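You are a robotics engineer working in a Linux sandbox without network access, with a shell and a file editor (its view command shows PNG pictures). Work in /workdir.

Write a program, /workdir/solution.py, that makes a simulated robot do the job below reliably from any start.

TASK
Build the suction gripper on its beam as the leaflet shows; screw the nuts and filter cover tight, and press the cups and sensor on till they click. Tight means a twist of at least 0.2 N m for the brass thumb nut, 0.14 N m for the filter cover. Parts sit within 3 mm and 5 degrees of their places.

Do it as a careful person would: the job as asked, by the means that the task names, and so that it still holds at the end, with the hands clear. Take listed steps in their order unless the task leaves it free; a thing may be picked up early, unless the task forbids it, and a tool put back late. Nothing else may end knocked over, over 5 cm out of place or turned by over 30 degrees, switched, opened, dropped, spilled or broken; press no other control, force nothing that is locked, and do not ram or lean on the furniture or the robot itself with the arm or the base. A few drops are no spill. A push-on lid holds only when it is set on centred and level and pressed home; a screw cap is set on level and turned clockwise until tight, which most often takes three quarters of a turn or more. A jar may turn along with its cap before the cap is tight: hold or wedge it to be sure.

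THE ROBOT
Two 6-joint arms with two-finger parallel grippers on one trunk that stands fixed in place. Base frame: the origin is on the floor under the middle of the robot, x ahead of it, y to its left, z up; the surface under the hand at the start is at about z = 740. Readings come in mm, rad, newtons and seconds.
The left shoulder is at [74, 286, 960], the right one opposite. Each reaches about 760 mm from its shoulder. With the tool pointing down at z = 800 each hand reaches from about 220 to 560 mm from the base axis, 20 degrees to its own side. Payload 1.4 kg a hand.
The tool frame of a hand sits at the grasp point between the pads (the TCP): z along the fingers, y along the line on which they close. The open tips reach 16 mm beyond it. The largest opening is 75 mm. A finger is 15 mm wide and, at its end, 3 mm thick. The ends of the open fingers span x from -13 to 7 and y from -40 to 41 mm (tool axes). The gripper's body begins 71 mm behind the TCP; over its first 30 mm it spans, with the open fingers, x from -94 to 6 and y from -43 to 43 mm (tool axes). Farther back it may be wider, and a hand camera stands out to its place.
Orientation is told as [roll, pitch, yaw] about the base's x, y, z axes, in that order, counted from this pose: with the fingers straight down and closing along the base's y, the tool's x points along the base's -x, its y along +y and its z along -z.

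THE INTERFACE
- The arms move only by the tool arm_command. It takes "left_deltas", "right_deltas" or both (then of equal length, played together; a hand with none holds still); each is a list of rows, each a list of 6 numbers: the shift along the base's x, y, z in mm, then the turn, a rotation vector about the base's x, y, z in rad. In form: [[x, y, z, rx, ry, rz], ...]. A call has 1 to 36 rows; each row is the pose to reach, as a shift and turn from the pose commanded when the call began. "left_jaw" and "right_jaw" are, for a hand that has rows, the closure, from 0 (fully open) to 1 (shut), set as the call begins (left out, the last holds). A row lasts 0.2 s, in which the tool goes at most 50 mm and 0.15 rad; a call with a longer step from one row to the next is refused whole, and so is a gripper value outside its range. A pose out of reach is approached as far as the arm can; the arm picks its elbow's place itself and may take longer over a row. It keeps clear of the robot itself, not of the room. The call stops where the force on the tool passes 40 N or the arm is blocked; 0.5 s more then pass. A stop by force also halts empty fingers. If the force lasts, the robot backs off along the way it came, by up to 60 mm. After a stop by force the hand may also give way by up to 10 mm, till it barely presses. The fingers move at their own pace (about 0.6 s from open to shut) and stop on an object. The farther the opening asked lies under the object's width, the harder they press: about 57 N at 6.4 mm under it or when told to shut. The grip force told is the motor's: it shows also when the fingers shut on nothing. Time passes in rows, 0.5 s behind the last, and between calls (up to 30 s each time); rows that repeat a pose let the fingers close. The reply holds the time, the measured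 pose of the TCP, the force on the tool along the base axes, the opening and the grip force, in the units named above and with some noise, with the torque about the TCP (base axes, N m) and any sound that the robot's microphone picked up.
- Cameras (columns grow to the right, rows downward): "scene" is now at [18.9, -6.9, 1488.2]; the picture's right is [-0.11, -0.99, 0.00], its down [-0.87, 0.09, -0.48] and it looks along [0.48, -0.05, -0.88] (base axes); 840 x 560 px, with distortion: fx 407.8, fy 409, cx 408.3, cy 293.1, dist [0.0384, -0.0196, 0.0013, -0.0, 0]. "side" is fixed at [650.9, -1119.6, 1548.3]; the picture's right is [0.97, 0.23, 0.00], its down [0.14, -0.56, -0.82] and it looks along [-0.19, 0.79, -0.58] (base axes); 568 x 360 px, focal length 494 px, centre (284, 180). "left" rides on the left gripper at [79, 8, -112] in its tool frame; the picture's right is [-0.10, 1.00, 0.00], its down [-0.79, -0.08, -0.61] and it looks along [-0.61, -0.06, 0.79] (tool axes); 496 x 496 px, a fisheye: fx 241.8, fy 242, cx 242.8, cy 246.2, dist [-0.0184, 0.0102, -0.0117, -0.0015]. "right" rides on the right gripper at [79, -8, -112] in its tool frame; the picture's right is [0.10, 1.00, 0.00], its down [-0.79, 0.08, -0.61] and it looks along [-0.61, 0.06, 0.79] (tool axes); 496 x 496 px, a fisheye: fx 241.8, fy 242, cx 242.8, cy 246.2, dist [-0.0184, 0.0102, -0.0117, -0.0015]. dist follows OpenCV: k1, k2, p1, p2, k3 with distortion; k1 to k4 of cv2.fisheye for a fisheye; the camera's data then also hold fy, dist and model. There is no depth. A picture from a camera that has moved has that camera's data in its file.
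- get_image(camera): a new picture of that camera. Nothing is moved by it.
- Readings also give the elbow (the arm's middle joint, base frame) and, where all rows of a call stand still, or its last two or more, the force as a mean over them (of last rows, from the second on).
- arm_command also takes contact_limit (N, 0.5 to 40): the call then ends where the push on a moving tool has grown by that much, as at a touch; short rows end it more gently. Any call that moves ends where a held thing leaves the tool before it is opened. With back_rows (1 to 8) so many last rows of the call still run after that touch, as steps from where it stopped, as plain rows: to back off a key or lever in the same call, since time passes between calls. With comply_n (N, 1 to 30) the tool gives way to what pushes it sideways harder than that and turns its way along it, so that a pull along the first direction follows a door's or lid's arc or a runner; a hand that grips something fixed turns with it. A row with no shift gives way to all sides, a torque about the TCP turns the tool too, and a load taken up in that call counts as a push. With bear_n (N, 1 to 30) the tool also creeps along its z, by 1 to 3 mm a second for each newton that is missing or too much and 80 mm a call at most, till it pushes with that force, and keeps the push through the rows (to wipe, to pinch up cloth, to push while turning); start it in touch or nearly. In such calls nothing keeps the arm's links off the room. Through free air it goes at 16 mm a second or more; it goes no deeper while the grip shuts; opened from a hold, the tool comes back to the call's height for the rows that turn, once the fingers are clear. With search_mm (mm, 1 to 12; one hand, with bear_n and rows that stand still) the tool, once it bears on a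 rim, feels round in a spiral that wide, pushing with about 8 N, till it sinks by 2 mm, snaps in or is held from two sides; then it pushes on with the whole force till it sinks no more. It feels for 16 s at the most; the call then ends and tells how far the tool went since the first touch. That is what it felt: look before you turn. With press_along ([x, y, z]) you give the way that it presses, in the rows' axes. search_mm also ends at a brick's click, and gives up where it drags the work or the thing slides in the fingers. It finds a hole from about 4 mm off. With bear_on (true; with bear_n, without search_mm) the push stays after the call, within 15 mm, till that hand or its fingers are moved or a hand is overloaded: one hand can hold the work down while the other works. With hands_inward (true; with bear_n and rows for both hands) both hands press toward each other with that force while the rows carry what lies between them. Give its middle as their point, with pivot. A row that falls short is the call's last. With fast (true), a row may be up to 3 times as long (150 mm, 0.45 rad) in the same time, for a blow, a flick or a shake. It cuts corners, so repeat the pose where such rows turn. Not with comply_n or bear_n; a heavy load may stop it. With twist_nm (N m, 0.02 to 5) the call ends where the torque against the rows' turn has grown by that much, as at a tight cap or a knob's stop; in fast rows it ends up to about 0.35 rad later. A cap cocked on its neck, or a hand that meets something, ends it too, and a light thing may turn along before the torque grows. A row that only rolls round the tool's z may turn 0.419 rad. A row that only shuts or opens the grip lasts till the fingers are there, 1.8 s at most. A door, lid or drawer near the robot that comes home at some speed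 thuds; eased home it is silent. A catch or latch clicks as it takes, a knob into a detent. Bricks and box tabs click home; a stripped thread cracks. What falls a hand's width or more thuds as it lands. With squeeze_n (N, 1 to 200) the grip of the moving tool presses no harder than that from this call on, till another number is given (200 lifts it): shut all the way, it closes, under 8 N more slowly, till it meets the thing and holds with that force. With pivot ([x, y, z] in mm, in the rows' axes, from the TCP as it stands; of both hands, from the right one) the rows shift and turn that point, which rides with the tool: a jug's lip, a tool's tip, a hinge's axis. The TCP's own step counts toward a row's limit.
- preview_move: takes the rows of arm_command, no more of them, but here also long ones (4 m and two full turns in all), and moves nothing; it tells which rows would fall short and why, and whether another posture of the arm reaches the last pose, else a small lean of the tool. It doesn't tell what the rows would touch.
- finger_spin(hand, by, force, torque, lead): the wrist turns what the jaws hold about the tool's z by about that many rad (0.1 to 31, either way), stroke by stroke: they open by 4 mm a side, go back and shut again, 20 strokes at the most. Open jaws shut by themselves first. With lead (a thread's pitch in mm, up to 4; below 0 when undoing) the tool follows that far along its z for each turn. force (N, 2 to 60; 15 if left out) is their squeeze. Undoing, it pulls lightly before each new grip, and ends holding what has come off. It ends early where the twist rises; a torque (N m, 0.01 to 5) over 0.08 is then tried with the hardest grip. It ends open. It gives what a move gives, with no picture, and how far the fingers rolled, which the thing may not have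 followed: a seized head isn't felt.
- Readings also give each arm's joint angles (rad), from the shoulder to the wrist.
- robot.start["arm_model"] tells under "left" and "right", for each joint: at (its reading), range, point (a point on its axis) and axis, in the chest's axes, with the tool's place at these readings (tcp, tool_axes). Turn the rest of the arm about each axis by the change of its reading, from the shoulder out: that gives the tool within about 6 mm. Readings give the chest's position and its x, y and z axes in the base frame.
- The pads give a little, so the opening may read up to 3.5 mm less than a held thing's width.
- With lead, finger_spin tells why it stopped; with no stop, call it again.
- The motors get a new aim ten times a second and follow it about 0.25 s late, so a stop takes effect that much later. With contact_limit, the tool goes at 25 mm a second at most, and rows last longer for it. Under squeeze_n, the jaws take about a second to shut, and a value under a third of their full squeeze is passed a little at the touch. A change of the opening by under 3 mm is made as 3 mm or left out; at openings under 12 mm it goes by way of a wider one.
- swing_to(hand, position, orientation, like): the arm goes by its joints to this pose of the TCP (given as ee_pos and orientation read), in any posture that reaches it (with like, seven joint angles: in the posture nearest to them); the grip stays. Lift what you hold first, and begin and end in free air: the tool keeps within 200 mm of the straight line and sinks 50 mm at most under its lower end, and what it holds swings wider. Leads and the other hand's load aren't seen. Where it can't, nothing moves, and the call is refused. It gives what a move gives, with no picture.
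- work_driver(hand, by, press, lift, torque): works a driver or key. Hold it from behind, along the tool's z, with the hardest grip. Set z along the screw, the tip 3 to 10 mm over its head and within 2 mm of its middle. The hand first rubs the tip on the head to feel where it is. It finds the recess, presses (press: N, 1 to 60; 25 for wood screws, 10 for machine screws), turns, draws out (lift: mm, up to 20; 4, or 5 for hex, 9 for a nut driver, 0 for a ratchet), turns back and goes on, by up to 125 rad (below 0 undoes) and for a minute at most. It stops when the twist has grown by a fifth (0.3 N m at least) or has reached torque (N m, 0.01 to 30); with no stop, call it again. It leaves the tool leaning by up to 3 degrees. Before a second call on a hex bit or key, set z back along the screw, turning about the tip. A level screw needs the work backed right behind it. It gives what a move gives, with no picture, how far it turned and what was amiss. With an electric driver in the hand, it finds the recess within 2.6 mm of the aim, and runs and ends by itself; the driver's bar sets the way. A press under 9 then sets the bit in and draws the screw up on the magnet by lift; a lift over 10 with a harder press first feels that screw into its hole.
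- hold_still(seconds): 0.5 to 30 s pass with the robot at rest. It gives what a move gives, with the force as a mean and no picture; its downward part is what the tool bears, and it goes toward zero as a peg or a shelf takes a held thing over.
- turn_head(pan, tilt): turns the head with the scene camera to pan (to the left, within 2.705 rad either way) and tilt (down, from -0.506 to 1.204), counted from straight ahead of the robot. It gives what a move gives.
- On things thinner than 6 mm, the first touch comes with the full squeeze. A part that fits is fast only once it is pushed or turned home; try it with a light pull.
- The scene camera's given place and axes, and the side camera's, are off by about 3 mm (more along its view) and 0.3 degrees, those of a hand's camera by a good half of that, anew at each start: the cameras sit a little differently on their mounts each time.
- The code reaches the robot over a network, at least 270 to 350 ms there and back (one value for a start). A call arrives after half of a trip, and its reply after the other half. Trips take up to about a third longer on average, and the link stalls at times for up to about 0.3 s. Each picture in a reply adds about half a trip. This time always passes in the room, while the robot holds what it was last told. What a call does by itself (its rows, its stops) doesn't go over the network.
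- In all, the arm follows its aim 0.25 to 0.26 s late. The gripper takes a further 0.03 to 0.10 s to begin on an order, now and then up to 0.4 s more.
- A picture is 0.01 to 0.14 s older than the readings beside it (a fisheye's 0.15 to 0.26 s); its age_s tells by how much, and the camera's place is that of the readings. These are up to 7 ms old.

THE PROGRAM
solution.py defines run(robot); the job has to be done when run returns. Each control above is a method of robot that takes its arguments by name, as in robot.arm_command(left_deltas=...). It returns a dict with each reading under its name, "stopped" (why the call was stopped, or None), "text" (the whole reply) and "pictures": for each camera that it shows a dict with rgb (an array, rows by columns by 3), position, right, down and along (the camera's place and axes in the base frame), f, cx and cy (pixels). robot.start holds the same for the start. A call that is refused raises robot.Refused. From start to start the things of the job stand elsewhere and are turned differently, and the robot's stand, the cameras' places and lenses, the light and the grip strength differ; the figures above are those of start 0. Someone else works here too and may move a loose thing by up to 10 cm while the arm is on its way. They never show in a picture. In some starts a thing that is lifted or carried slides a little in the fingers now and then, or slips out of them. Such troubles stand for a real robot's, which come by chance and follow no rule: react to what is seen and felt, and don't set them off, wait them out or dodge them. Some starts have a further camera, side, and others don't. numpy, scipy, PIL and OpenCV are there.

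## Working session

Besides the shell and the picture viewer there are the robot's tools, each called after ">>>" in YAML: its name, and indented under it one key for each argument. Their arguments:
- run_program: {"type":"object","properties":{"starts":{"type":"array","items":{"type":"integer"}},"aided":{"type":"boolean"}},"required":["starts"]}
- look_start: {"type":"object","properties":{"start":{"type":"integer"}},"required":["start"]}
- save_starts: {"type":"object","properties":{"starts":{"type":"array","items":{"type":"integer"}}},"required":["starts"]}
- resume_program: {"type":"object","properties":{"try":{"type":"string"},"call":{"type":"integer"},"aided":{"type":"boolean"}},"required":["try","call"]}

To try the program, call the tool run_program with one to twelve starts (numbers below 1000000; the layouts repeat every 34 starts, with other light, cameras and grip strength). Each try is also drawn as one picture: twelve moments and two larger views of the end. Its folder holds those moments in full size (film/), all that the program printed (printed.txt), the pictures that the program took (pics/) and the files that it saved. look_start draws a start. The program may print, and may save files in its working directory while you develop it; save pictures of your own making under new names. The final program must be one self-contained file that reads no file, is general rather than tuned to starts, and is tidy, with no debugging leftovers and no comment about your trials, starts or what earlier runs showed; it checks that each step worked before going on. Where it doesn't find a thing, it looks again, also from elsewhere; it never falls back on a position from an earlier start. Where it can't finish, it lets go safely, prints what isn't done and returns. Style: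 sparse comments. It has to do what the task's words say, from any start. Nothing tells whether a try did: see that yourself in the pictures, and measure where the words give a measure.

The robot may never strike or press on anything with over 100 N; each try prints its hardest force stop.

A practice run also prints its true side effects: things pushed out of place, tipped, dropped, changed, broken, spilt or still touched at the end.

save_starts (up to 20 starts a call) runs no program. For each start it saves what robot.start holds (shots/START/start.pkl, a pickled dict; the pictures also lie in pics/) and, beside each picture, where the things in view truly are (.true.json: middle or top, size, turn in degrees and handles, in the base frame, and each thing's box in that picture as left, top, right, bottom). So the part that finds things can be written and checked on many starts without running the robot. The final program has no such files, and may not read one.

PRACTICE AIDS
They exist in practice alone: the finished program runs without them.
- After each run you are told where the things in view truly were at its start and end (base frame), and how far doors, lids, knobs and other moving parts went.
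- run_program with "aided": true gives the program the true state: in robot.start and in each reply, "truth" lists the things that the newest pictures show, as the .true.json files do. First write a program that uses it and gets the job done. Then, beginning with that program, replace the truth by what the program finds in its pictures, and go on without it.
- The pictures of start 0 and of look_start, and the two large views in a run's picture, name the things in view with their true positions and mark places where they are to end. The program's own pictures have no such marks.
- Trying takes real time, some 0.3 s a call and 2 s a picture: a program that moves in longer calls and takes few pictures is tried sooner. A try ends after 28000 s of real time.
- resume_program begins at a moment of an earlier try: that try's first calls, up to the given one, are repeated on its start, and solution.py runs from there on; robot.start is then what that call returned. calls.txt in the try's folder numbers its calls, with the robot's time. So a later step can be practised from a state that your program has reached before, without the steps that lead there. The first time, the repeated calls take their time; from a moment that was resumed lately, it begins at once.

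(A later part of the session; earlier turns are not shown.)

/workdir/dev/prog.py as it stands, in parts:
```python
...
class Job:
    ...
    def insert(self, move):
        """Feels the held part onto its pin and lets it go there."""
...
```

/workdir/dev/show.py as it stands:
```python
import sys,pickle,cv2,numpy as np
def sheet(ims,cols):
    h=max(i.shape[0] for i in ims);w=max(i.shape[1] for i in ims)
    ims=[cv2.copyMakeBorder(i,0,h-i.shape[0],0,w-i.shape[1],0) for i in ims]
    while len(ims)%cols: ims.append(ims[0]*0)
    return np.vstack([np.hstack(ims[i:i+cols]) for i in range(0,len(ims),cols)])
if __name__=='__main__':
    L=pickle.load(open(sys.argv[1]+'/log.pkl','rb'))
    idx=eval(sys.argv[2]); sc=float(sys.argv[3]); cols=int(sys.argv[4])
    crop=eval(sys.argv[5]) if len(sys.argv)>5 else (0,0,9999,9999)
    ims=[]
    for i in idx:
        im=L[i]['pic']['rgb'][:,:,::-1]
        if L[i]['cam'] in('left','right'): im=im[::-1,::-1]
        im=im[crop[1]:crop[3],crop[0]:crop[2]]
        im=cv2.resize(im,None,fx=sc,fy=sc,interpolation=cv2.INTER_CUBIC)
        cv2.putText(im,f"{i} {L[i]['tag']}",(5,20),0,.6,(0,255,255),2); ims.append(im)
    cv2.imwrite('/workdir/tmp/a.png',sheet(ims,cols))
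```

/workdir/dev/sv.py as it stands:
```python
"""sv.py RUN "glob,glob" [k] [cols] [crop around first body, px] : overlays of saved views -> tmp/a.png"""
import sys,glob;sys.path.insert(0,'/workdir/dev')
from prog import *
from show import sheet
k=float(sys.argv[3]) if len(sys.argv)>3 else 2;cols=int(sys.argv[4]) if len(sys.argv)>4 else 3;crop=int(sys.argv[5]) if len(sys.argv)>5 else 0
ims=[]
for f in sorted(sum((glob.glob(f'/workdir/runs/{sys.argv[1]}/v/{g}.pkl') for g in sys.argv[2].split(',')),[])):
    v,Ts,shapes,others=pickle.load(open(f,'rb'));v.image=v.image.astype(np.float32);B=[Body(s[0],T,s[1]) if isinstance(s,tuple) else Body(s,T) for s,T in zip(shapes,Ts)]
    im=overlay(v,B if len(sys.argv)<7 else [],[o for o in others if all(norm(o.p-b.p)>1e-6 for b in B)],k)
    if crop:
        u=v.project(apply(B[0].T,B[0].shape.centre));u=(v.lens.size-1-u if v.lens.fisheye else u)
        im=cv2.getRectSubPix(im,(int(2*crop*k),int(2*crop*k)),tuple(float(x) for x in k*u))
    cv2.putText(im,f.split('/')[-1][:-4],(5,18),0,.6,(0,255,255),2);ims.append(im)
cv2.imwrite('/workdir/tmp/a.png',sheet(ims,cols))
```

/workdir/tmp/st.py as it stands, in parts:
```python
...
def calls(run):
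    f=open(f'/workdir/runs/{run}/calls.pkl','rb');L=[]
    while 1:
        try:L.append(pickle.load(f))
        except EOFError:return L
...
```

```bash
cd /workdir; ls exp runs; grep -n "def press" -A32 exp/*.py | head -90
```

```text
exp:
common.py
e1.py
e10.py
e11.py
e12.py
e13.py
e14.py
e15.py
e16.py
e17.py
e18.py
e19.py
e2.py
e20.py
e3.py
e4.py
e5.py
e6.py
e7.py
e8.py
e9.py

runs:
002_start1
004_start0
005_start0
006_start0
007_start1
007_start12
007_start3
007_start4
008_start0
008_start1
008_start2
008_start3
009_start0
010_start0
011_start0
012_start0
013_start0
014_start0
015_start0
016_start0
017_start0
018_start0
019_start0
020_start0
021_start0
022_start0
023_start0
024_start0
025_start0
026_start0
027_start0
028_start0
029_start0
030_start0
031_start0
032_start0
033_start1
033_start11
033_start16
033_start2
033_start4
033_start7
034_start0
034_start10
034_start7
034_start8
exp/common.py:138:def press(a,p,forces,st,**kw):
exp/common.py-139-    c=a.rest_command()
exp/common.py-140-    for F in forces:
exp/common.py-141-        r=a.send([c+a.effort(p,[0,0,-F])]*4,**kw);st(f'press {F}')
exp/common.py-142-        if r['stopped']: break
exp/common.py-143-
exp/common.py-144-def cov_ray(v,p,along,across,turn):
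exp/common.py-145-    d=unit(p-v.eye);S=np.zeros((6,6));S[:3,:3]=across**2*np.eye(3)+(along**2-across**2)*np.outer(d,d);S[3:,3:]=np.diag(turn)**2;return S
exp/common.py-146-def refit2(j,v,b,S,reaches=(5,3,2,2),tag='fit'):
exp/common.py-147-    f=v.fit([b],rest(j,b),S,reaches);b.T=f.D@b.T
exp/common.py-148-    note('  ',tag,b.kind,f.score,int(f.count),deg(f.x),'at',b.p);snap(tag,v,[b,j.beam],j.parts);return f
exp/common.py-149-def pick2(j,a,b,h,lean,width,heading=None,**kw):
exp/common.py-150-    def G():
exp/common.py-151-        hd=heading if heading is not None else az(a,b.p) if b.kind!='cross arm' else az(a,b.p)+wrap(yaw_of(b.T)+np.pi/2-az(a,b.p),np.pi)
exp/common.py-152-        return tool_pose(b.p+UP*h,hd,lean)@pose(None,-GRIP)
exp/common.py-153-    yaw=b.kind in('cross arm','sensor')
exp/common.py-154-    travel(a,raised(G(),45),opening=width+16);v=look(j,a,'over')
exp/common.py-155-    refit(j,v,b,[8,8,.01,1e-4,1e-4,.1 if yaw else 1e-4],(12,8,5,3,2,2),'over')
exp/common.py-156-    a.glide(raised(G(),12),speed=80);v=look(j,a,'near');refit(j,v,b,[2,2,.01,1e-4,1e-4,.03 if yaw else 1e-4],tag='near')
exp/common.py-157-    f=v.fit([b],rest(j,b),[3,3,3,1e-4,1e-4,1e-4],(3,2,2));note('   free z',f.x[:3])
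exp/common.py-158-    a.glide(G(),speed=50);a.settle(G());note('at grasp',deg(gap(G(),a.tool)))
exp/common.py-159-    a.grip(0,rows=kw.pop('rows',6),**kw);note('closed',a.opening,a.reply[a.name+'_grip_force'],deg(gap(G(),a.tool)))
exp/common.py-160-    if not yaw: b.T=pose(rz(yaw_of(a.tool)),b.p)
exp/common.py-161-    if b.kind=='cup': b.squash=(a.opening+.8)/22.8
exp/common.py-162-    hold=inv(a.tool)@b.T;hold[1,3]=0
exp/common.py-163-    a.glide(raised(a.tool,40),speed=80);note('opening',a.opening)
exp/common.py-164-    return hold
exp/common.py-165-def aim2(j,a,b,hold,seat,lift,parent=None,n=2):
exp/common.py-166-    rnd=b.kind not in('cross arm','sensor')
exp/common.py-167-    def goal(dz):
exp/common.py-168-        S=seat()
exp/common.py-169-        if rnd: T=pose(rz(az(a,S[:3,3])-yaw_of(inv(hold))),S[:3,3])@inv(hold)
exp/common.py-170-        else: T=min((S@pose(rz(k))@inv(hold) for k in(0,np.pi)),key=lambda T:abs(yaw_of(T)))
```

```bash
cd /workdir; grep -l cup exp/e*.py; for n in 19 20; do echo "#### e$n"; cat exp/e$n.py; done; for r in 028 029 030 031 032; do echo "## $r"; head -c 0 runs/${r}_start0/log.txt; grep -ciE "cup" runs/${r}_start0/log.txt; grep -c snap runs/${r}_start0/log.txt; done
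```

```text
exp/e12.py
exp/e13.py
exp/e14.py
exp/e15.py
exp/e16.py
exp/e17.py
exp/e18.py
#### e19
exec(open('/workdir/exp/common.py').read())
def run(robot):
    robot=TAP[0]=Tap(robot);j=load(robot,'031_start0/ck363.pkl')
    a=j.arms['right'];b,hold=j.held
    seat=lambda:j.beam.T@pose(None,(0,FILTER_Y,48.5))
    c=seat()[:3,3];h0=az(a,c)
    def G(h,z): return tool_pose(np.r_[c[:2],z],h,rad(15))@pose(None,-GRIP)
    def see():
        v=look(j,a,'open');refit(j,v,b,[1,1,3,.03,.03,1e-4],(5,3,2,2),'cover');note('cover at',b.p-c,np.degrees(b.T[:2,2]))
    b.T=a.tool@hold
    T=a.tool;twirl(a,shifted(T,np.r_[(c-b.p)[:2],0]),b.p,1,5,[.3,-.3,.3]);note('twirled',(a.tool@hold)[:3,3]-c,a.force)
    a.grip(0);a.grip(46);see()
    for k in range(8):
        h=yaw_of(a.tool);z=b.p[2]+24
        stroke(a,G(h,z),c,h0+rad(60)-h,46,1);h=yaw_of(a.tool)
        r=stroke(a,G(h,z),c,h0-rad(60)-h,0,5,down=3,squeeze_n=20,twist_nm=.15);note('turned',np.degrees(yaw_of(a.tool)-h),'grip pt',apply(a.tool,GRIP)-c,'F',a.force,a.reply['right_torque'],a.opening,a.reply['right_grip_force'])
        a.grip(0,rows=2);a.grip(46);see()
        if r['stopped']: break
    h=yaw_of(a.tool);z=b.p[2]+24;stroke(a,G(h,z),c,h0+rad(30)-h,46,1)
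    save(j)
    a.grip(0,rows=6,squeeze_n=200);T0=a.tool
    for ang in list(range(4,25,4))+[30]:
        cmds,goal,way=a.commands_for([turned(T0,-rad(ang),c)])
        r=a.send(cmds*4);note(ang,'turned',np.degrees(yaw_of(a.tool)-yaw_of(T0)),'F',a.force,r['right_torque'],'about',(np.array(r['right_torque'])+np.cross(a.tool[:3,3]-c,a.force)*1e-3)[2],a.opening)
        if r['stopped'] or r['right_torque'][2]>.55: break
    a.grip(0);a.grip(46);see();a.glide(raised(a.tool,50),speed=80,free=False);save(j)
    # sensor
    s=pickle.load(open('/workdir/tmp/refined.pkl','rb'))[1][-1];b=Body(SHAPES['sensor'],s.T.copy());b.kind='sensor';b.T[2,3]=749;j.parts.append(b)
    up=b.T[:3,2];hd=np.arctan2(up[1],up[0]);note('lens heading',np.degrees(hd),np.degrees(az(a,b.p)))
    def Gp(): 
        up=b.T[:3,2];return tool_pose(apply(b.T,[0,0,20])+UP*4,np.arctan2(up[1],up[0]),rad(-25))@pose(None,-GRIP)
    note('slack',a.slack(Gp()))
    travel(a,raised(Gp(),45),opening=52);v=look(j,a,'over');refit(j,v,b,[8,8,.01,1e-4,1e-4,.1],(12,8,5,3,2,2),'over')
    a.glide(raised(Gp(),12),speed=80);v=look(j,a,'near');refit(j,v,b,[2,2,.01,1e-4,1e-4,.03],tag='near')
    a.glide(Gp(),speed=50);a.settle(Gp());a.grip(0,rows=6,squeeze_n=30);note('closed',a.opening);hold=inv(a.tool)@b.T;hold[1,3]=0
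    a.glide(raised(a.tool,60),speed=80)
    S=pose(rz(hd),(400,-330,740));T=S@pose(ry(rad(0)))@inv(hold)
    T=min((pose(rz(hd+k)@ry(rad(u)),(400,-330,740))@inv(hold) for k in(0,np.pi) for u in(-18,18)),key=lambda T:abs(wrap(yaw_of(T)-hd))*5+abs(T[2,2]+.7))
    P=T@hold;low=apply(P,corners((-9,9),(-17,17),(0,30)))[:,2].min();T=raised(T,740.5-low)
    note('put',T[:3,2],a.slack(T),'cam',apply(T,[95,0,-122]))
    a.glide(raised(T,50));a.glide(raised(T,4),speed=60);v=look(j,a,'held',(b,hold));refit(j,v,b,[1,1,1,.03,.03,.03],(4,3,2,2),'held')
    dip(a,b.p,4,2);note('dip',a.force,(a.tool@hold)[:3,3]);a.grip(0);a.grip(52,rows=4)
    b.T=pose(rz(yaw_of(a.tool@hold)),np.r_[(a.tool@hold)[:2,3],740])
    a.glide(raised(a.tool,30),speed=60,free=False);v=look(j,a,'open');refit(j,v,b,[6,6,.01,1e-4,1e-4,.1],(12,8,5,3,2,2),'stood');save(j)
#### e20
exec(open('/workdir/exp/common.py').read())
def run(robot):
    robot=TAP[0]=Tap(robot)
    j=J();j.robot=robot;j.arms={h:Arm(robot,h) for h in SIDE};j.parts=[]
    sc,j.beam=find_beam(View(robot.start['pictures']['scene']));note('beam',sc,j.beam.p)
    for a in j.arms.values(): s,a.seat=a.seat_camera(View(robot.start['pictures'][a.name]))
    j.arms['left'].glide(tool_pose((270,330,980),0,0.1));bx,by=j.beam.p[:2];n=0
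    for h in('right','left'):
        a=j.arms[h];g=-SIDE[h]
        for p,hd,ln in(((bx-150,by+g*170,960),-g*.2,5),((bx-190,by+g*310,940),0,-8),((bx-190,by+g*80,940),-g*.3,-8),((bx-50,by+g*170,880),-g*.9,25),((bx-40,by+g*170,880),g*.6,25),((bx+10,by+g*310,920),0,12),((bx,by+g*90,900),-g*.4,15)):
            while a.slack(tool_pose(p,hd,rad(ln)))<.15 and ln<45: ln+=3
            a.glide(tool_pose(p,hd,rad(ln)));v=look(j,a,f'survey {ln}');snap(f's{n}',v,[j.beam],[]);n+=1
        park(a)
    v=View(robot.get_image(camera='scene')['pictures']['scene']);snap('scene',v,[j.beam],[]);save(j)
## 028
5
0
## 029
2
0
## 030
3
0
## 031
2
1
## 032
0
0
```

```bash
cd /workdir; grep -n -i "cup" -A7 exp/e18.py | head -40;  grep -n -i "cup" -A7 exp/e17.py | head -30; grep -B22 -A8 snap runs/031_start0/log.txt | cut -c1-200; sed -n 170,200p exp/common.py
```

```text
18:    v=look(j,a,'open');refit(j,v,b,[1,1,3,.02,.02,1e-4],(5,3,2,2),'cup');note('cup height',b.p-seat()[:3,3],true_of(robot,b))
19-    park(a);save(j)
20-    a=j.arms['right'];a.doubt=a.doubt+np.diag(ERROR_SPREAD*.15)**2
21-    bx,by=j.beam.p[:2];g=-1
22-    for p,hd,ln in(((bx-120,g*200,960),0,10),((bx-40,by+g*170,890),-g*.9,25),((bx-30,by+g*170,890),g*.6,25),((bx,by+g*60,890),-g*.5,38)):
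23-        a.glide(tool_pose(p,hd,rad(ln)),opening=75);look(j,a,'cal')
24-    b=nearest(j,'filter',(0,0));b.T[2,3]=740
25-    hold=pick2(j,a,b,16,rad(25),16,squeeze_n=15)
20:    v=look(j,a,'open');refit(j,v,b,[1,1,5,.05,.05,1e-4],(8,5,3,2,2),'cup');note('cup height',b.p-seat()[:3,3],true_of(robot,b));save(j)
 260  623.3 over [ 0.37  0.04 22.24] F [ 0.43 -0.59 -0.3 ] 0.3
 261  625.4 dip [ 2.43  0.06 21.18] F [-4.6   0.14  3.21] 0.2
 262  626.8 press 6 [ 1.22  0.05 19.88] F [-0.74  0.28  4.21] 0.2
 263  626.8 on left 0.66 [ 1.14 -0.4   1.15 -0.11 -0.34  0.01]
 263  626.8 [([551.0, 116.0, 826.0], 7, 127.0, [813.0, 840.0])] [([494.0, 115.0, 799.0], 1, -88.0, [774.0, 823.0])]
 264  628.9 press 9 [ 2.41  1.06 20.92] F [-0.49  0.18  5.35] 0.2
 265  628.9 on left 0.64 [-0.18 -0.42 -0.15 -0.   -0.03 -0.07]
 265  628.9 [([551.0, 117.0, 826.0], 6, 127.0, [813.0, 839.0])] [([494.0, 115.0, 799.0], 1, -88.0, [774.0, 824.0])]
 266  630.9 press 12 [ 1.88  0.55 18.29] F [-2.76  0.55  8.21] 0.2
 267  630.9 on left 0.51 [ 0.34 -0.25  0.26 -0.03 -0.11 -0.04]
 267  630.9 [([553.0, 116.0, 824.0], 3, 127.0, [812.0, 836.0])] [([495.0, 115.0, 799.0], 4, -88.0, [771.0, 827.0])]
 268  632.9 press 15 [ 2.46  0.43 17.97] F [-1.13 -0.16 11.4 ] 0.2
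 269  632.9 on left 0.53 [ 0.08 -0.12  0.04 -0.01 -0.04 -0.02]
 269  632.9 [([553.0, 116.0, 823.0], 4, 127.0, [811.0, 836.0])] [([495.0, 115.0, 799.0], 4, -88.0, [771.0, 827.0])]
 270  634.9 press 18 [ 1.75  0.34 16.81] F [-1.46 -0.3  14.18] 0.2
 271  634.9 on left 0.53 [ 0.57 -0.2   0.39 -0.05 -0.16 -0.01]
 271  634.9 [([553.0, 117.0, 823.0], 4, 127.0, [811.0, 835.0])] [([495.0, 115.0, 799.0], 4, -88.0, [771.0, 827.0])]
 272  636.9    ! heard=snap
 272  636.9 press 21 [ 1.67  0.35 15.71] F [-0.05  0.64 17.33] 0.2
 273  636.9 on left 0.53 [ 0.72 -0.15  0.79 -0.05 -0.2   0.01]
 273  636.9 [([553.0, 117.0, 823.0], 4, 127.0, [810.0, 835.0])] [([495.0, 115.0, 799.0], 4, -88.0, [771.0, 827.0])]
 274  639.0 press 24 [ 1.68  0.46 15.66] F [-2.23  0.52 20.43] 0.2
 275  639.0 on left 0.52 [ 1.35 -0.38  1.04 -0.1  -0.35  0.01]
 275  639.0 [([553.0, 117.0, 823.0], 4, 127.0, [810.0, 835.0])] [([495.0, 115.0, 799.0], 4, -88.0, [771.0, 827.0])]
 276  641.0 press 28 [ 0.74  0.62 13.54] F [-2.01  0.17 24.08] 0.2
 277  641.0 on left 0.52 [ 1.71 -0.3   1.7  -0.11 -0.42  0.03]
        else: T=min((S@pose(rz(k))@inv(hold) for k in(0,np.pi)),key=lambda T:abs(yaw_of(T)))
        return raised(T,dz)
    travel(a,goal(lift+12));hold0=hold
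    for k in range(n):
        v=look(j,a,'aim',(b,hold0))
        if parent: refit(j,v,parent,[.3,.3,.1,.003,.003,.03],(4,3,2,2),'parent')
        f=v.fit([b],rest(j,b),[3,3,3,.02,.02,.02],(4,3,2,2));note('   free',deg(f.x))
        refit2(j,v,b,cov_ray(v,b.p,.05,1.5,[.02,.02,1e-4 if rnd else .02]),(5,3,2,2),'held');hold=inv(a.tool)@b.T
        note('off',b.p-seat()[:3,3])
        if k==0: a.glide(goal(lift+3),speed=40)
    return hold,goal
def true_of(robot,b):
    T=[t for t in robot.truth or [] if norm(np.array(t['centre'][:2])-b.p[:2])<15 and NAMES.get(t['name'])==b.kind]
    return [(t['centre'],t['tilt'],t['yaw'],t['foot_top_z']) for t in T]
```

```bash
cd /workdir; python3 dev/sv.py 034_start0 "0632*,0637*,0643*,0653*,0659*,0744*,0747*,0751*" 3 4 55
```

```text
(no output)
```

View /workdir/tmp/a.png

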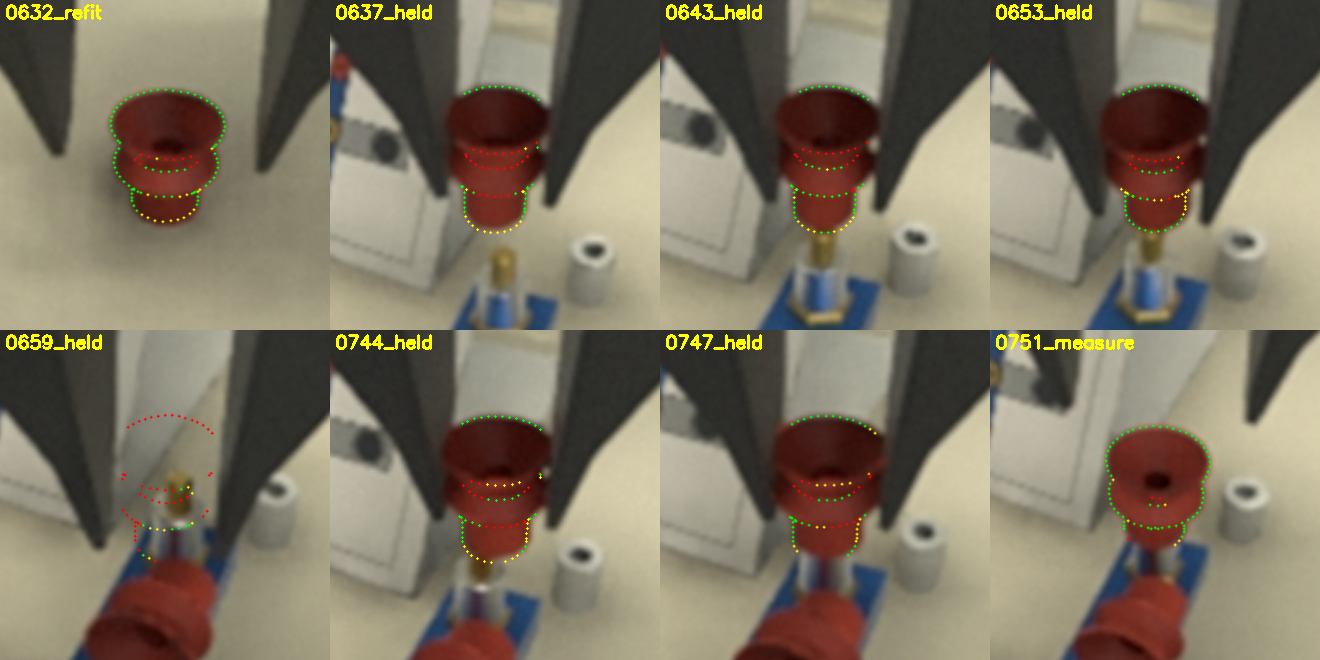

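```bash
cd /workdir; cat > dev/calls.py <<'E'
"""calls.py RUN -> RUN/lite.pkl (calls without pictures)"""
import sys,pickle,os
def load(run):
    p=f'/workdir/runs/{run}/lite.pkl'
    if os.path.exists(p): return pickle.load(open(p,'rb'))
    f=open(f'/workdir/runs/{run}/calls.pkl','rb');out=[]
    while True:
        try: n,kw,r=pickle.load(f)
        except EOFError: break
        r.pop('pictures',None);out.append((n,kw,r))
    pickle.dump(out,open(p,'wb'));return out
E
python3 - <<'E'
import sys;sys.path.insert(0,'dev')
from calls import load
C=load('034_start0')
for i in list(range(755,772))+list(range(858,870)):
    n,kw,r=C[i];T=r.get('truth') or []
    print(i,n,[(t['name'][:5],t['centre'],t['tilt'],t['foot_top_z']) for t in T if abs(t['centre'][1]+161)<12 and t['centre'][2]>790 and 'nut' not in t['name']],r.get('right_opening'))
print(C[760][2]['text'][:1500])
E
```

```text
755 arm_command [('blue ', [493.0, -161.0, 798.0], 0, [775.0, 822.0]), ('red s', [525.0, -166.0, 806.0], 83, [790.0, 822.0]), ('red s', [548.0, -161.0, 827.0], 0, [815.0, 838.0])] 0.0
756 arm_command [('blue ', [493.0, -161.0, 798.0], 0, [775.0, 822.0]), ('red s', [525.0, -166.0, 806.0], 83, [790.0, 822.0]), ('red s', [548.0, -161.0, 827.0], 0, [815.0, 838.0])] 0.0
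757 arm_command [('blue ', [493.0, -161.0, 798.0], 0, [775.0, 822.0]), ('red s', [525.0, -166.0, 806.0], 83, [790.0, 822.0]), ('red s', [548.0, -161.0, 827.0], 0, [815.0, 838.0])] 0.0
758 arm_command [('blue ', [493.0, -161.0, 798.0], 0, [775.0, 822.0]), ('red s', [525.0, -166.0, 806.0], 83, [789.0, 822.0]), ('red s', [548.0, -161.0, 826.0], 0, [815.0, 838.0])] 0.0
759 arm_command [('blue ', [493.0, -161.0, 799.0], 1, [774.0, 823.0]), ('red s', [526.0, -166.0, 805.0], 82, [789.0, 822.0]), ('red s', [550.0, -161.0, 826.0], 2, [814.0, 837.0])] 0.0
760 arm_command [('blue ', [495.0, -161.0, 799.0], 3, [772.0, 826.0]), ('red s', [528.0, -166.0, 805.0], 80, [788.0, 821.0]), ('red s', [552.0, -161.0, 824.0], 4, [812.0, 836.0])] 0.0
761 arm_command [('blue ', [495.0, -161.0, 799.0], 4, [771.0, 827.0]), ('red s', [528.0, -166.0, 805.0], 79, [788.0, 821.0]), ('red s', [554.0, -161.0, 823.0], 11, [809.0, 837.0])] 0.0
762 arm_command [('blue ', [495.0, -161.0, 799.0], 4, [771.0, 827.0]), ('red s', [528.0, -166.0, 805.0], 79, [788.0, 821.0]), ('red s', [554.0, -160.0, 823.0], 12, [809.0, 837.0])] 0.0
763 arm_command [('blue ', [495.0, -161.0, 799.0], 4, [771.0, 827.0]), ('red s', [528.0, -166.0, 804.0], 79, [788.0, 821.0]), ('red s', [555.0, -160.0, 823.0], 15, [809.0, 837.0])] 0.0
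764 arm_command [('blue ', [495.0, -161.0, 799.0], 4, [771.0, 827.0]), ('red s', [528.0, -166.0, 804.0], 79, [788.0, 821.0]), ('red s', [555.0, -160.0, 823.0], 17, [809.0, 838.0])] 0.0
765 arm_command [('blue ', [495.0, -161.0, 799.0], 4, [771.0, 827.0]), ('red s', [528.0, -166.0, 804.0], 79, [788.0, 821.0]), ('red s', [555.0, -160.0, 823.0], 19, [808.0, 838.0])] 0.0
766 arm_command [('blue ', [495.0, -161.0, 799.0], 4, [771.0, 827.0]), ('red s', [528.0, -166.0, 804.0], 79, [788.0, 821.0]), ('red s', [556.0, -160.0, 823.0], 21, [808.0, 838.0])] 0.0
767 arm_command [('blue ', [495.0, -161.0, 799.0], 4, [771.0, 827.0]), ('red s', [528.0, -166.0, 804.0], 79, [788.0, 821.0]), ('red s', [556.0, -160.0, 823.0], 22, [808.0, 839.0])] 0.0
768 arm_command [('blue ', [495.0, -161.0, 799.0], 4, [771.0, 827.0]), ('red s', [528.0, -166.0, 805.0], 79, [788.0, 821.0]), ('red s', [555.0, -160.0, 824.0], 16, [810.0, 839.0])] 0.0
769 arm_command [('blue ', [493.0, -161.0, 798.0], 0, [775.0, 822.0]), ('red s', [525.0, -166.0, 806.0], 83, [790.0, 822.0]), ('red s', [549.0, -161.0, 827.0], 0, [815.0, 838.0])] 0.0
770 arm_command [('blue ', [493.0, -161.0, 798.0], 0, [775.0, 822.0]), ('red s', [525.0, -166.0, 806.0], 83, [790.0, 822.0]), ('red s', [549.0, -161.0, 827.0], 0, [815.0, 838.0])] 50.0
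771 get_image [('blue ', [493.0, -161.0, 798.0], 0, [775.0, 822.0]), ('red s', [525.0, -166.0, 806.0], 83, [790.0, 822.0]), ('red s', [549.0, -161.0, 827.0], 0, [815.0, 838.0])] None
858 arm_command [('blue ', [493.0, -161.0, 798.0], 0, [775.0, 822.0]), ('red s', [525.0, -166.0, 806.0], 83, [790.0, 822.0]), ('red s', [549.0, -161.0, 827.0], 1, [815.0, 838.0])] 0.7
859 arm_command [('blue ', [493.0, -161.0, 798.0], 0, [775.0, 822.0]), ('red s', [525.0, -166.0, 806.0], 83, [790.0, 822.0]), ('red s', [549.0, -161.0, 827.0], 0, [815.0, 838.0])] 0.7
860 arm_command [('blue ', [493.0, -161.0, 798.0], 0, [775.0, 822.0]), ('red s', [525.0, -166.0, 806.0], 83, [789.0, 822.0]), ('red s', [549.0, -161.0, 826.0], 1, [815.0, 838.0])] 0.7
861 arm_command [('blue ', [494.0, -161.0, 799.0], 1, [774.0, 824.0]), ('red s', [527.0, -166.0, 805.0], 81, [789.0, 822.0]), ('red s', [550.0, -161.0, 825.0], 2, [813.0, 837.0])] 0.7
862 arm_command [('blue ', [495.0, -161.0, 799.0], 3, [772.0, 827.0]), ('red s', [529.0, -167.0, 804.0], 73, [787.0, 822.0]), ('red s', [552.0, -161.0, 824.0], 4, [812.0, 836.0])] 0.7
863 arm_command [('blue ', [495.0, -161.0, 799.0], 4, [771.0, 827.0]), ('red s', [529.0, -167.0, 804.0], 73, [787.0, 822.0]), ('red s', [553.0, -161.0, 824.0], 4, [811.0, 836.0])] 0.7
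864 arm_command [('blue ', [495.0, -161.0, 799.0], 4, [771.0, 827.0]), ('red s', [529.0, -167.0, 804.0], 73, [787.0, 822.0]), ('red s', [553.0, -161.0, 823.0], 4, [811.0, 836.0])] 0.7
865 arm_command [('blue ', [495.0, -161.0, 799.0], 4, [771.0, 827.0]), ('red s', [530.0, -167.0, 804.0], 72, [787.0, 822.0]), ('red s', [553.0, -161.0, 823.0], 4, [810.0, 835.0])] 0.7
866 arm_command [('blue ', [493.0, -161.0, 799.0], 1, [774.0, 823.0]), ('red s', [527.0, -166.0, 805.0], 78, [788.0, 822.0]), ('red s', [550.0, -161.0, 825.0], 1, [813.0, 836.0])] 0.7
867 arm_command [('blue ', [493.0, -161.0, 798.0], 0, [775.0, 822.0]), ('red s', [525.0, -166.0, 806.0], 83, [790.0, 822.0]), ('red s', [549.0, -161.0, 825.0], 0, [814.0, 837.0])] 0.7
868 arm_command [('blue ', [493.0, -161.0, 798.0], 0, [775.0, 822.0]), ('red s', [525.0, -166.0, 806.0], 83, [790.0, 822.0]), ('red s', [549.0, -161.0, 825.0], 0, [814.0, 837.0])] 49.5
869 get_image [('blue ', [493.0, -161.0, 798.0], 0, [775.0, 822.0]), ('red s', [525.0, -166.0, 806.0], 83, [790.0, 822.0]), ('red s', [549.0, -161.0, 825.0], 0, [814.0, 837.0])] None
t: 2080.1
left_ee_pos: [269.7, 326.3, 974.2]
left_orientation: [-0.037, -0.067, 0.016]
left_contact_force: [-0.3, 0.0, -0.2]
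left_mean force: [0.25, -0.01, 0.0]
left_torque: [-0.01, -0.04, 0.0]
left_opening: 75.0
left_grip_force: 0.1
left_joint angles: [-0.136, -0.122, 0.0, 1.955, 1.248, 1.525, -0.119]
left_elbow: [48.0, 298.1, 1221.9]
right_ee_pos: [552.3, -157.2, 849.0]
right_orientation: [-0.056, -0.373, 0.365]
right_contact_force: [2.0, -0.6, 9.7]
right_mean force: [1.61, 0.17, 8.94]
right_torque: [0.04, -0.05, -0.02]
right_opening: 0.0
right_grip_force: 41.0
right_joint angles: [0.298, 0.845, 0.0, 1.154, 0.768, 1.602, -0.061]
right_elbow: [267.9, -235.8, 1135.0]
right joints allow a turn about the tool's z of: [2.094, -1.92]
chest position: [0.0, 0.2, 960.0]
chest axes: [[1.0, 0.0, 0.0001], [0.0, 1.0, 0.0], [-0.0001, 0.0, 1.0]]
head pan, tilt: [-0.106, 1.068]
```

```bash
cd /workdir; for n in 14 15 16 17; do echo "#### e$n"; tail -n +3 exp/e$n.py | cut -c1-260; done; for r in 027 028 029 030; do echo "## $r"; grep -vE " (aim|over|near|open|on) (left|right)|free|parent|off " runs/${r}_start0/log.txt | tail -32 | cut -c1-170; done
```

```text
#### e14
    robot=TAP[0]=Tap(robot);j=setup(robot);save(j)
    a=j.arms['left'];b=nearest(j,'cross arm',(310,76))
    hold=pick2(j,a,b,19,rad(20),22,squeeze_n=200)
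    seat=lambda:j.beam.T@pose(rz(np.pi/2),(0,138,BEAM_TOP-BAR_FOOT))
    hold,goal=aim2(j,a,b,hold,seat,STUD_TOP-BEAM_TOP)
    st=probe(j,a,b,hold,goal(0),seat,STUD_TOP-BEAM_TOP,angles=(.2,-.2,.1,0),drop=2.5)
    for dz in(10,0):
        push(a,goal(dz),(a.tool@hold)[:3,3],4,rows=2);st(f'down {dz}');note('yaw',np.degrees(yaw_of(a.tool)-yaw_of(goal(0))))
    press(a,(a.tool@hold)[:3,3],(8,),st)
    a.grip(0);a.grip(40);a.glide(raised(a.tool,30),speed=80,free=False);b.T=seat()
    v=look(j,a,'open');refit(j,v,b,[1,1,3,.02,.02,.05],(5,3,2,2),'placed');note('err',deg(gap(seat(),b.T)),true_of(robot,b))
    parent=b;parent.T=pose(rz(yaw_of(b.T)),seat()[:3,3]);save(j)
    for xy,h,sq,side in(((402,167),14,4,1),((359,77),12,8,-1)):
        b=nearest(j,'cup',xy)
        hold=pick2(j,a,b,h,rad(20),22,squeeze_n=sq,rows=9)
        s=side*np.sign(parent.T[0,1])
        seat=lambda:pose(None,apply(parent.T,[0,s*NIPPLE_Y,NIPPLE_FOOT]))
        hold,goal=aim2(j,a,b,hold,seat,8,parent)
        j.held=(b,hold,parent,s);save(j)
        try: st=probe(j,a,b,hold,goal(0),seat,8,drop=1.5,offs=((0,0),(-2,0),(2,0)))
        except Trouble: note('no entry');return
        v=look(j,a,'in',(b,hold));snap('in',v,[b,parent],j.parts);note(true_of(robot,b))
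        a.grip(0,rows=4,squeeze_n=200);st('hard')
        press(a,(a.tool@hold)[:3,3],(5,8,11,14,17,20,24),st)
        v=look(j,a,'pressed',(b,hold));snap('pressed',v,[b,parent],j.parts)
        a.grip(0);st('relaxed');a.grip(40);b.T=seat()
        v=look(j,a,'open');refit(j,v,b,[1,1,3,.02,.02,1e-4],(5,3,2,2),'cup');note('cup height',b.p-seat()[:3,3],true_of(robot,b))
        a.glide(raised(a.tool,50),speed=80,free=False)
    park(a);save(j)
#### e15
    robot=TAP[0]=Tap(robot);j=load(robot,'024_start0/ck209.pkl')
    a=j.arms['left'];r=robot.swing_to(hand='left',position=(np.array(a.reply['left_ee_pos'])+[0,0,30]).tolist(),orientation=list(a.reply['left_orientation']));a.take(r);a.reset_aim(3)
    a.doubt=a.doubt+np.diag(ERROR_SPREAD*.15)**2
    bx,by=j.beam.p[:2];g=1
    for p,hd,ln in(((bx-120,g*200,960),0,10),((bx-40,by+g*170,890),-g*.9,25),((bx-30,by+g*170,890),g*.6,25),((bx,by+g*60,890),-g*.5,38)):
        a.glide(tool_pose(p,hd,rad(ln)),opening=75);look(j,a,'cal')
    parent=nearest(j,'cross arm',(493,116));parent.T=j.beam.T@pose(rz(np.pi/2),(0,138,BEAM_TOP-BAR_FOOT));save(j)
    b=nearest(j,'cup',(402,167));b.T[2,3]=740
    hold=pick2(j,a,b,12,rad(20),22,squeeze_n=200)
    s=np.sign(parent.T[0,1])
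    seat=lambda:pose(None,apply(parent.T,[0,s*NIPPLE_Y,NIPPLE_FOOT]))
    hold,goal=aim2(j,a,b,hold,seat,8,parent)
    j.held=(b,hold,parent,s);save(j)
    T0=goal(0);R=rz(yaw_of(T0))
    def st(tag): note(tag,((a.tool@hold)[:3,3]-seat()[:3,3])@R,'tilt',np.degrees((a.tool@hold)[:2,2]),'F',a.force@R,a.opening)
    for off in(3,2,1,0,-1,-2):
        T=shifted(T0,R@[off+.6,0,9.7]);a.glide(raised(T,1),speed=60)
        a.settle(T,(.3,.3,.8,.02),hold[:3,3],tries=5);note('==',off);st('hover')
        dip(a,(a.tool@hold)[:3,3],4,3);st(' dip')
        v=look(j,a,'on',(b,hold));snap('on',v,[b,parent],j.parts);note(true_of(robot,b),true_of(robot,parent))
        twirl(a,shifted(T0,R@[off,0,7]),(a.tool@hold)[:3,3],1,3,[.2,-.2,0]);st(' twirl')
        a.glide(raised(a.tool,8),speed=30,free=False)
    v=look(j,a,'end',(b,hold));refit2(j,v,b,cov_ray(v,b.p,.05,1.5,[.1,.1,1e-4]),(5,3,2,2),'held')
#### e16
    robot=TAP[0]=Tap(robot);j=load(robot,'028_start0/ck235.pkl')
    a=j.arms['left'];b,hold,parent,s=j.held
    seat=lambda:pose(None,apply(parent.T,[0,s*NIPPLE_Y,NIPPLE_FOOT]))
    T0=pose(rz(az(a,seat()[:3,3])-yaw_of(inv(hold))),seat()[:3,3])@inv(hold);R=rz(yaw_of(T0))
    def st(tag): note(tag,((a.tool@hold)[:3,3]-seat()[:3,3])@R,'tilt',np.degrees((a.tool@hold)[:2,2]),'F',a.force@R,a.opening)
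    T=shifted(T0,R@[.6,.6,9.7]);a.settle(T,(.3,.3,.8,.02),hold[:3,3],tries=5);st('hover')
    twirl(a,shifted(T0,R@[0,.6,7]),(a.tool@hold)[:3,3],2.5,3,[.2,-.2,0]);st(' twirl')
    p=(a.tool@hold)[:3,3];c=a.rest_command()
    for F in(6,9,12,15,18,21,24,28):
        r=a.send([c+a.effort(p,[0,0,-F])]*4);st(f'press {F}')
        v=look(j,a,'on',(b,hold));snap('on',v,[b,parent],j.parts);note(true_of(robot,b),true_of(robot,parent))
        if 'sound' in r['text'] or 'click' in r['text']: text(r);break
    for F in(12,6,0): r=a.send([c+a.effort(p,[0,0,-F])]*2);st(f'ease {F}')
    a.grip(0);st('relaxed');a.grip(40);b.T=seat();b.squash=1
    v=look(j,a,'open');refit(j,v,b,[1,1,3,.02,.02,1e-4],(5,3,2,2),'cup');note('cup height',b.p-seat()[:3,3],true_of(robot,b))
    a.glide(raised(a.tool,50),speed=80,free=False);save(j)
#### e17
    robot=TAP[0]=Tap(robot);j=load(robot,'028_start0/ck235.pkl')
    a=j.arms['left'];b,hold,parent,s=j.held
    seat=lambda:pose(None,apply(parent.T,[0,s*NIPPLE_Y,NIPPLE_FOOT]))
    T0=pose(rz(az(a,seat()[:3,3])-yaw_of(inv(hold))),seat()[:3,3])@inv(hold);R=rz(yaw_of(T0))
    def st(tag): note(tag,((a.tool@hold)[:3,3]-seat()[:3,3])@R,'tilt',np.degrees((a.tool@hold)[:2,2]),'F',a.force@R,a.opening,a.reply['left_grip_force'])
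    def see(tag):
        v=look(j,a,tag,(b,hold));refit(j,v,parent,[.3,.3,.1,.003,.003,.03],(3,2,2),'parent');snap(tag,v,[b,parent],j.parts);note(true_of(robot,b),true_of(robot,parent));st(tag);return v
    a.grip(20.5,rows=5);st('light');b.squash=(a.opening+.8)/22.8
    v=see('light');refit2(j,v,b,cov_ray(v,b.p,.05,1.5,[.03,.03,1e-4]),(5,3,2,2),'held');hold=inv(a.tool)@b.T
    T0=pose(rz(az(a,seat()[:3,3])-yaw_of(inv(hold))),seat()[:3,3])@inv(hold)
    for k in range(2):
        T0[:3,3]+=seat()[:3,3]-(T0@hold)[:3,3]
        a.settle(shifted(T0,R@[.4,0,9.2]),(.3,.3,.6,.02),hold[:3,3],tries=6);see('hover')
    twirl(a,shifted(T0,R@[0,0,7]),(a.tool@hold)[:3,3],2.5,2,[.2,-.2,0]);see('twirl')
    j.held=(b,hold,parent,s);save(j)
    a.grip(20.5);a.grip(30);b.squash=1;see('open')
    a.glide(raised(a.tool,10),speed=40,free=False);b.T=seat()
    v=look(j,a,'open');refit(j,v,b,[1,1,5,.05,.05,1e-4],(8,5,3,2,2),'cup');note('cup height',b.p-seat()[:3,3],true_of(robot,b));save(j)
## 027
  68  145.2    held cup 0.23 72 [ 0.84  0.87  0.47 -0.    0.08 -0.  ] at [550.98 119.33 824.95]
  68  145.2 checkpoint
  71  150.1 hover [ 0.01  0.04 10.01] tilt [0.18 0.06] F [0.  0.  0.1] 17.2
  72  154.4  twirl [-0.75  0.33  7.07] tilt [0.54 0.63] F [ 6.15 -1.35  1.4 ] 17.2
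  77  163.7 hover [-1.41  0.04  9.7 ] tilt [-0.08  0.07] F [ 4.27 -0.88  0.  ] 17.2
  78  167.9  twirl [-4.17  0.42  5.52] tilt [0.73 0.5 ] F [4.37 0.01 1.7 ] 17.0
  79  167.9 in left 0.77 [-1.38 -1.57 -1.57 -0.01  0.22 -0.29]
  79  167.9 [([544.0, 114.0, 831.0], 12, 133.0, [817.0, 845.0])]
  80  170.2 hard [-5.81 -2.41  3.46] tilt [1.19 0.52] F [ 1.09 -0.3   0.24] 12.8
  81  171.8 press 5 [-6.22 -2.41  3.06] tilt [1.26 0.49] F [ 0.78 -0.02  2.37] 12.8
  82  173.4 press 8 [-6.81 -2.04  2.24] tilt [1.32 0.35] F [3.11 0.22 5.34] 12.8
  83  175.1 press 11 [-5.37 -2.04 -0.71] tilt [1.   0.47] F [1.6  0.44 6.93] 12.8
  84  176.8 press 14 [-5.82 -2.04 -2.23] tilt [1.16 0.41] F [ 0.31 -0.06  8.57] 12.8
  85  178.4 press 17 [-6.72 -1.66 -3.81] tilt [1.34 0.23] F [-0.56 -0.33 11.67] 12.8
  86  180.1 press 20 [-7.37 -1.66 -4.39] tilt [1.45 0.19] F [ 0.16 -0.15 15.09] 12.8
  87  181.7 press 24 [-12.93  -1.56  -8.72] tilt [ 2.72 -0.32] F [-2.01 -0.52 19.02] 13.1
  88  181.7 pressed left 0.0 [0. 0. 0. 0. 0. 0.]
  89  184.6 relaxed [-14.87  -6.16  -5.42] tilt [ 4.33 -0.27] F [-7.93 -1.57 -4.14] 12.8
  91  186.1    cup cup 0.12 97 [ 0.38 -0.03  2.61  0.01  0.18 -0.  ] sd [0.91 0.71 1.36 1.1  1.13 0.01] at [549.71 119.38 816.16]
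  91  186.1 cup height [ 0.38 -0.03  2.61] []
  92  188.7    ! left hand out of reach, approached as far as the arm can=row 6 (row 6: the arm can't take that pose from this posture; short by 8.0 mm and 0.0 rad)
Traceback (most recent call last):
  File "/workdir/dev/builds/b8a2d8cbd.py", line 920, in guarded
    try: run(robot)
         ~~~^^^^^^^
  File "/workdir/dev/builds/b8a2d8cbd.py", line 952, in run
  File "/workdir/dev/builds/b8a2d8cbd.py", line 735, in glide
    reply = self.send(commands + commands[-1:] * 2 + [goal + self.friction(goal)[1]], opening)
  File "/workdir/dev/builds/b8a2d8cbd.py", line 702, in send
    raise Trouble(f"the {self.name} arm fell short")
prog.Trouble: the left arm fell short
## 028
 241  596.1 == 3
 241  596.1 hover [2.95 0.21 9.37] tilt [ 0.12 -0.22] F [-1.81  0.29  0.1 ] 12.9
 242  598.1  dip [2.83 0.21 6.87] tilt [ 0.33 -0.3 ] F [-6.47  0.41  4.04] 12.9
 243  598.1 [([551.0, 115.0, 833.0], 1, 133.0, [821.0, 844.0])] [([494.0, 115.0, 799.0], 0, -88.0, [775.0, 823.0])]
 244  602.8  twirl [1.59 0.33 7.15] tilt [ 0.1  -0.41] F [3.87 0.78 2.9 ] 12.9
 248  609.6 == 2
 248  609.6 hover [ 2.84 -0.03  9.12] tilt [ 0.08 -0.33] F [-2.12 -0.03 -0.3 ] 12.9
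 249  611.6  dip [ 4.22 -0.02  7.59] tilt [ 0.03 -0.31] F [-6.24  0.4   3.49] 12.9
 250  611.6 [([553.0, 115.0, 833.0], 1, 132.0, [821.0, 844.0])] [([494.0, 115.0, 799.0], 1, -88.0, [774.0, 823.0])]
 251  616.2  twirl [ 1.37 -0.22  7.4 ] tilt [-0.02 -0.32] F [5.12 0.28 1.7 ] 12.9
 255  623.3 == 1
 255  623.3 hover [1.23 0.   9.82] tilt [ 0.2 -0.5] F [ 1.19  0.54 -0.7 ] 12.9
 256  625.3  dip [0.41 0.05 7.58] tilt [ 0.49 -0.62] F [-4.01  0.12  3.47] 12.9
 257  625.3 [([550.0, 116.0, 833.0], 2, 132.0, [821.0, 845.0])] [([493.0, 115.0, 798.0], 0, -88.0, [775.0, 822.0])]
 258  629.9  twirl [ 1.15 -0.47  7.44] tilt [-0.19 -0.27] F [4.93 0.21 3.3 ] 12.8
 261  635.4 == 0
 261  635.4 hover [0.33 0.04 8.86] tilt [0.37 0.08] F [-1.22 -0.45  1.2 ] 12.8
 262  637.5  dip [0.98 0.05 7.72] tilt [0.38 0.07] F [-6.01  0.23  3.72] 12.8
 263  637.5 [([550.0, 117.0, 833.0], 1, 133.0, [821.0, 845.0])] [([493.0, 115.0, 799.0], 0, -88.0, [775.0, 823.0])]
 264  642.1  twirl [-0.2   1.12  6.32] tilt [-0.32 -0.27] F [4.17 0.25 2.5 ] 12.8
 267  647.4 == -1
 267  647.4 hover [-0.64 -0.07 10.21] tilt [-0.13 -0.04] F [0.73 0.91 0.3 ] 12.8
 268  649.5  dip [-0.06  0.04  7.63] tilt [-0.02 -0.12] F [-6.21  0.08  3.38] 12.8
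 269  649.5 [([548.0, 116.0, 833.0], 1, 131.0, [821.0, 844.0])] [([494.0, 115.0, 799.0], 1, -88.0, [774.0, 823.0])]
 270  654.1  twirl [-1.13 -0.35  6.47] tilt [-0.11 -0.21] F [5.53 1.18 3.  ] 12.8
 276  663.9 == -2
 276  663.9 hover [-1.08  0.04  9.7 ] tilt [-0.1  -0.34] F [ 0.71  0.69 -0.1 ] 12.8
 277  666.0  dip [-1.31  0.04  7.73] tilt [ 0.07 -0.4 ] F [-4.62  0.22  3.48] 12.8
 278  666.0 [([549.0, 117.0, 833.0], 1, 131.0, [821.0, 845.0])] [([493.0, 115.0, 799.0], 0, -88.0, [775.0, 822.0])]
 279  670.6  twirl [-0.19  0.38  7.43] tilt [-0.58 -0.17] F [5.32 0.89 3.3 ] 12.8
 281  672.7 end left 0.74 [-0.11  0.22  0.24 -0.04  0.05  0.18]
 281  672.7    held cup 0.34 81 [-0.23 -0.21 -0.15 -0.34  0.33  0.  ] at [547.48 120.91 827.65]
## 029
 238  590.9 hover [0.74 0.4  9.98] tilt [-0.5  -0.23] F [-0.33 -0.55  0.  ] 12.9
 239  595.0  twirl [0.51 0.48 8.95] tilt [-0.34 -0.31] F [ 5.66 -0.05  4.3 ] 12.9
 240  596.6 press 6 [0.17 0.37 8.16] tilt [-0.17 -0.33] F [1.35 0.4  4.45] 12.9
 241  596.6 [([549.0, 116.0, 833.0], 1, 133.0, [822.0, 845.0])] [([493.0, 115.0, 799.0], 0, -88.0, [775.0, 822.0])]
 242  598.9 press 9 [-0.5   0.19  6.86] tilt [-0.1 -0.4] F [2.09 0.52 6.18] 12.9
 243  598.9 [([550.0, 116.0, 832.0], 1, 133.0, [821.0, 844.0])] [([494.0, 115.0, 799.0], 1, -88.0, [774.0, 823.0])]
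 244  601.1 press 12 [0.69 0.13 6.31] tilt [-0.35 -0.34] F [0.71 0.73 7.93] 12.9
 245  601.1 [([550.0, 116.0, 832.0], 1, 133.0, [820.0, 843.0])] [([494.0, 115.0, 799.0], 2, -88.0, [773.0, 824.0])]
 246  603.3 press 15 [1.61 0.89 4.05] tilt [-0.55 -0.53] F [-0.57  0.15 11.  ] 12.9
 247  603.3 [([551.0, 116.0, 830.0], 1, 133.0, [819.0, 842.0])] [([495.0, 115.0, 799.0], 4, -88.0, [771.0, 827.0])]
 248  605.5 press 18 [2.17 1.22 3.49] tilt [-0.68 -0.6 ] F [-2.09  0.58 14.14] 12.9
 249  605.5 [([551.0, 116.0, 830.0], 1, 133.0, [819.0, 842.0])] [([495.0, 115.0, 799.0], 4, -88.0, [771.0, 827.0])]
 250  607.8 press 21 [2.58 1.13 3.55] tilt [-0.77 -0.56] F [-1.41  0.56 17.45] 12.9
 251  607.8 [([551.0, 116.0, 830.0], 1, 133.0, [819.0, 842.0])] [([495.0, 115.0, 799.0], 4, -88.0, [771.0, 827.0])]
 252  610.0 press 24 [1.3  1.07 1.77] tilt [-0.49 -0.66] F [-0.91  0.37 20.22] 12.9
 253  610.0 [([551.0, 116.0, 830.0], 1, 133.0, [819.0, 842.0])] [([495.0, 115.0, 799.0], 4, -88.0, [771.0, 827.0])]
 254  612.2 press 28 [0.34 1.1  0.88] tilt [-0.34 -0.72] F [-1.13  0.13 24.19] 12.9
 255  612.2 [([551.0, 116.0, 830.0], 1, 133.0, [819.0, 842.0])] [([495.0, 115.0, 799.0], 4, -88.0, [771.0, 827.0])]
 256  614.3 ease 12 [5.64 1.18 4.94] tilt [-1.4  -0.35] F [ 0.84  0.63 12.2 ] 12.9
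 257  615.5 ease 6 [6.44 1.19 5.32] tilt [-1.56 -0.29] F [ 0.88 -0.95  6.7 ] 12.9
 258  616.8 ease 0 [7.62 1.15 8.25] tilt [-1.81 -0.18] F [-0.67  0.07  1.1 ] 12.9
 259  618.2 relaxed [7.67 1.15 8.75] tilt [-1.81 -0.18] F [-3.23  0.07  0.63] 12.9
 261  619.7    cup cup 0.05 139 [-0.08 -0.05 -0.36  0.02 -0.09 -0.  ] sd [0.95 0.74 1.14 1.09 1.11 0.01] at [549.3  119.99 813.21]
 261  619.7 cup height [-0.08 -0.05 -0.36] [([547.0, 112.0, 830.0], 28, 128.0, [813.0, 847.0])]
 262  622.9 checkpoint
## 030
 236  588.9 light [-0.32 -0.7  10.45] tilt [-0.17 -0.02] F [-0.52  0.01  0.07] 20.4 1.4
 237  588.9 light left 0.69 [-0.01 -0.02  0.11 -0.01 -0.05 -0.01]
 237  588.9 [([548.0, 116.0, 833.0], 4, 132.0, [821.0, 845.0])] [([493.0, 115.0, 798.0], 0, -88.0, [775.0, 822.0])]
 237  588.9 light [-0.3  -0.79 10.58] tilt [-0.22 -0.02] F [-0.52  0.01  0.07] 20.4 1.4
 237  588.9    held cup 0.24 89 [-0.43 -0.23 -0.33  0.28 -0.13  0.  ] at [548.42 119.24 823.8 ]
 244  598.2 hover left 0.67 [-0.26 -0.35 -0.09 -0.07  0.02  0.07]
 244  598.2 [([549.0, 116.0, 833.0], 4, 133.0, [821.0, 846.0])] [([493.0, 115.0, 798.0], 0, -88.0, [775.0, 822.0])]
 244  598.2 hover [ 1.1  -0.94 10.15] tilt [-0.64 -0.2 ] F [-0.55 -0.52  0.3 ] 20.4 2.2
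 248  603.2 hover left 0.7 [-0.03 -0.24  0.19 -0.04 -0.03  0.01]
 248  603.2 [([549.0, 117.0, 833.0], 5, 132.0, [821.0, 846.0])] [([493.0, 115.0, 798.0], 0, -88.0, [775.0, 822.0])]
 248  603.2 hover [ 0.63 -0.26 10.09] tilt [-0.71 -0.58] F [-1.4  -0.83  0.5 ] 20.4 0.5
 250  607.8 twirl left 0.68 [-0.18  0.15 -0.29 -0.01  0.05  0.08]
 250  607.8 [([549.0, 117.0, 827.0], 4, 128.0, [815.0, 839.0])] [([493.0, 115.0, 798.0], 0, -88.0, [775.0, 822.0])]
 250  607.8 twirl [-1.51 -0.27  3.57] tilt [ 0.12 -0.62] F [7.11 1.23 1.1 ] 21.1 4.9
 250  607.8 checkpoint
 253  611.3 [([549.0, 117.0, 827.0], 0, 128.0, [815.0, 838.0])] [([493.0, 115.0, 798.0], 0, -88.0, [775.0, 822.0])]
 253  611.3 open [-1.51 -0.19  3.38] tilt [ 0.17 -0.62] F [-0.86  0.02 -0.38] 30.1 0.0
 255  613.9    cup cup 0.64 129 [ 0.27  0.06  0.95 -0.05  0.16  0.  ] sd [0.79 0.44 0.77 1.21 1.61 0.01] at [549.83 119.89 814.47]
 255  613.9 cup height [0.27 0.06 0.95] [([549.0, 117.0, 827.0], 0, 128.0, [815.0, 838.0])]
 255  613.9 checkpoint
```

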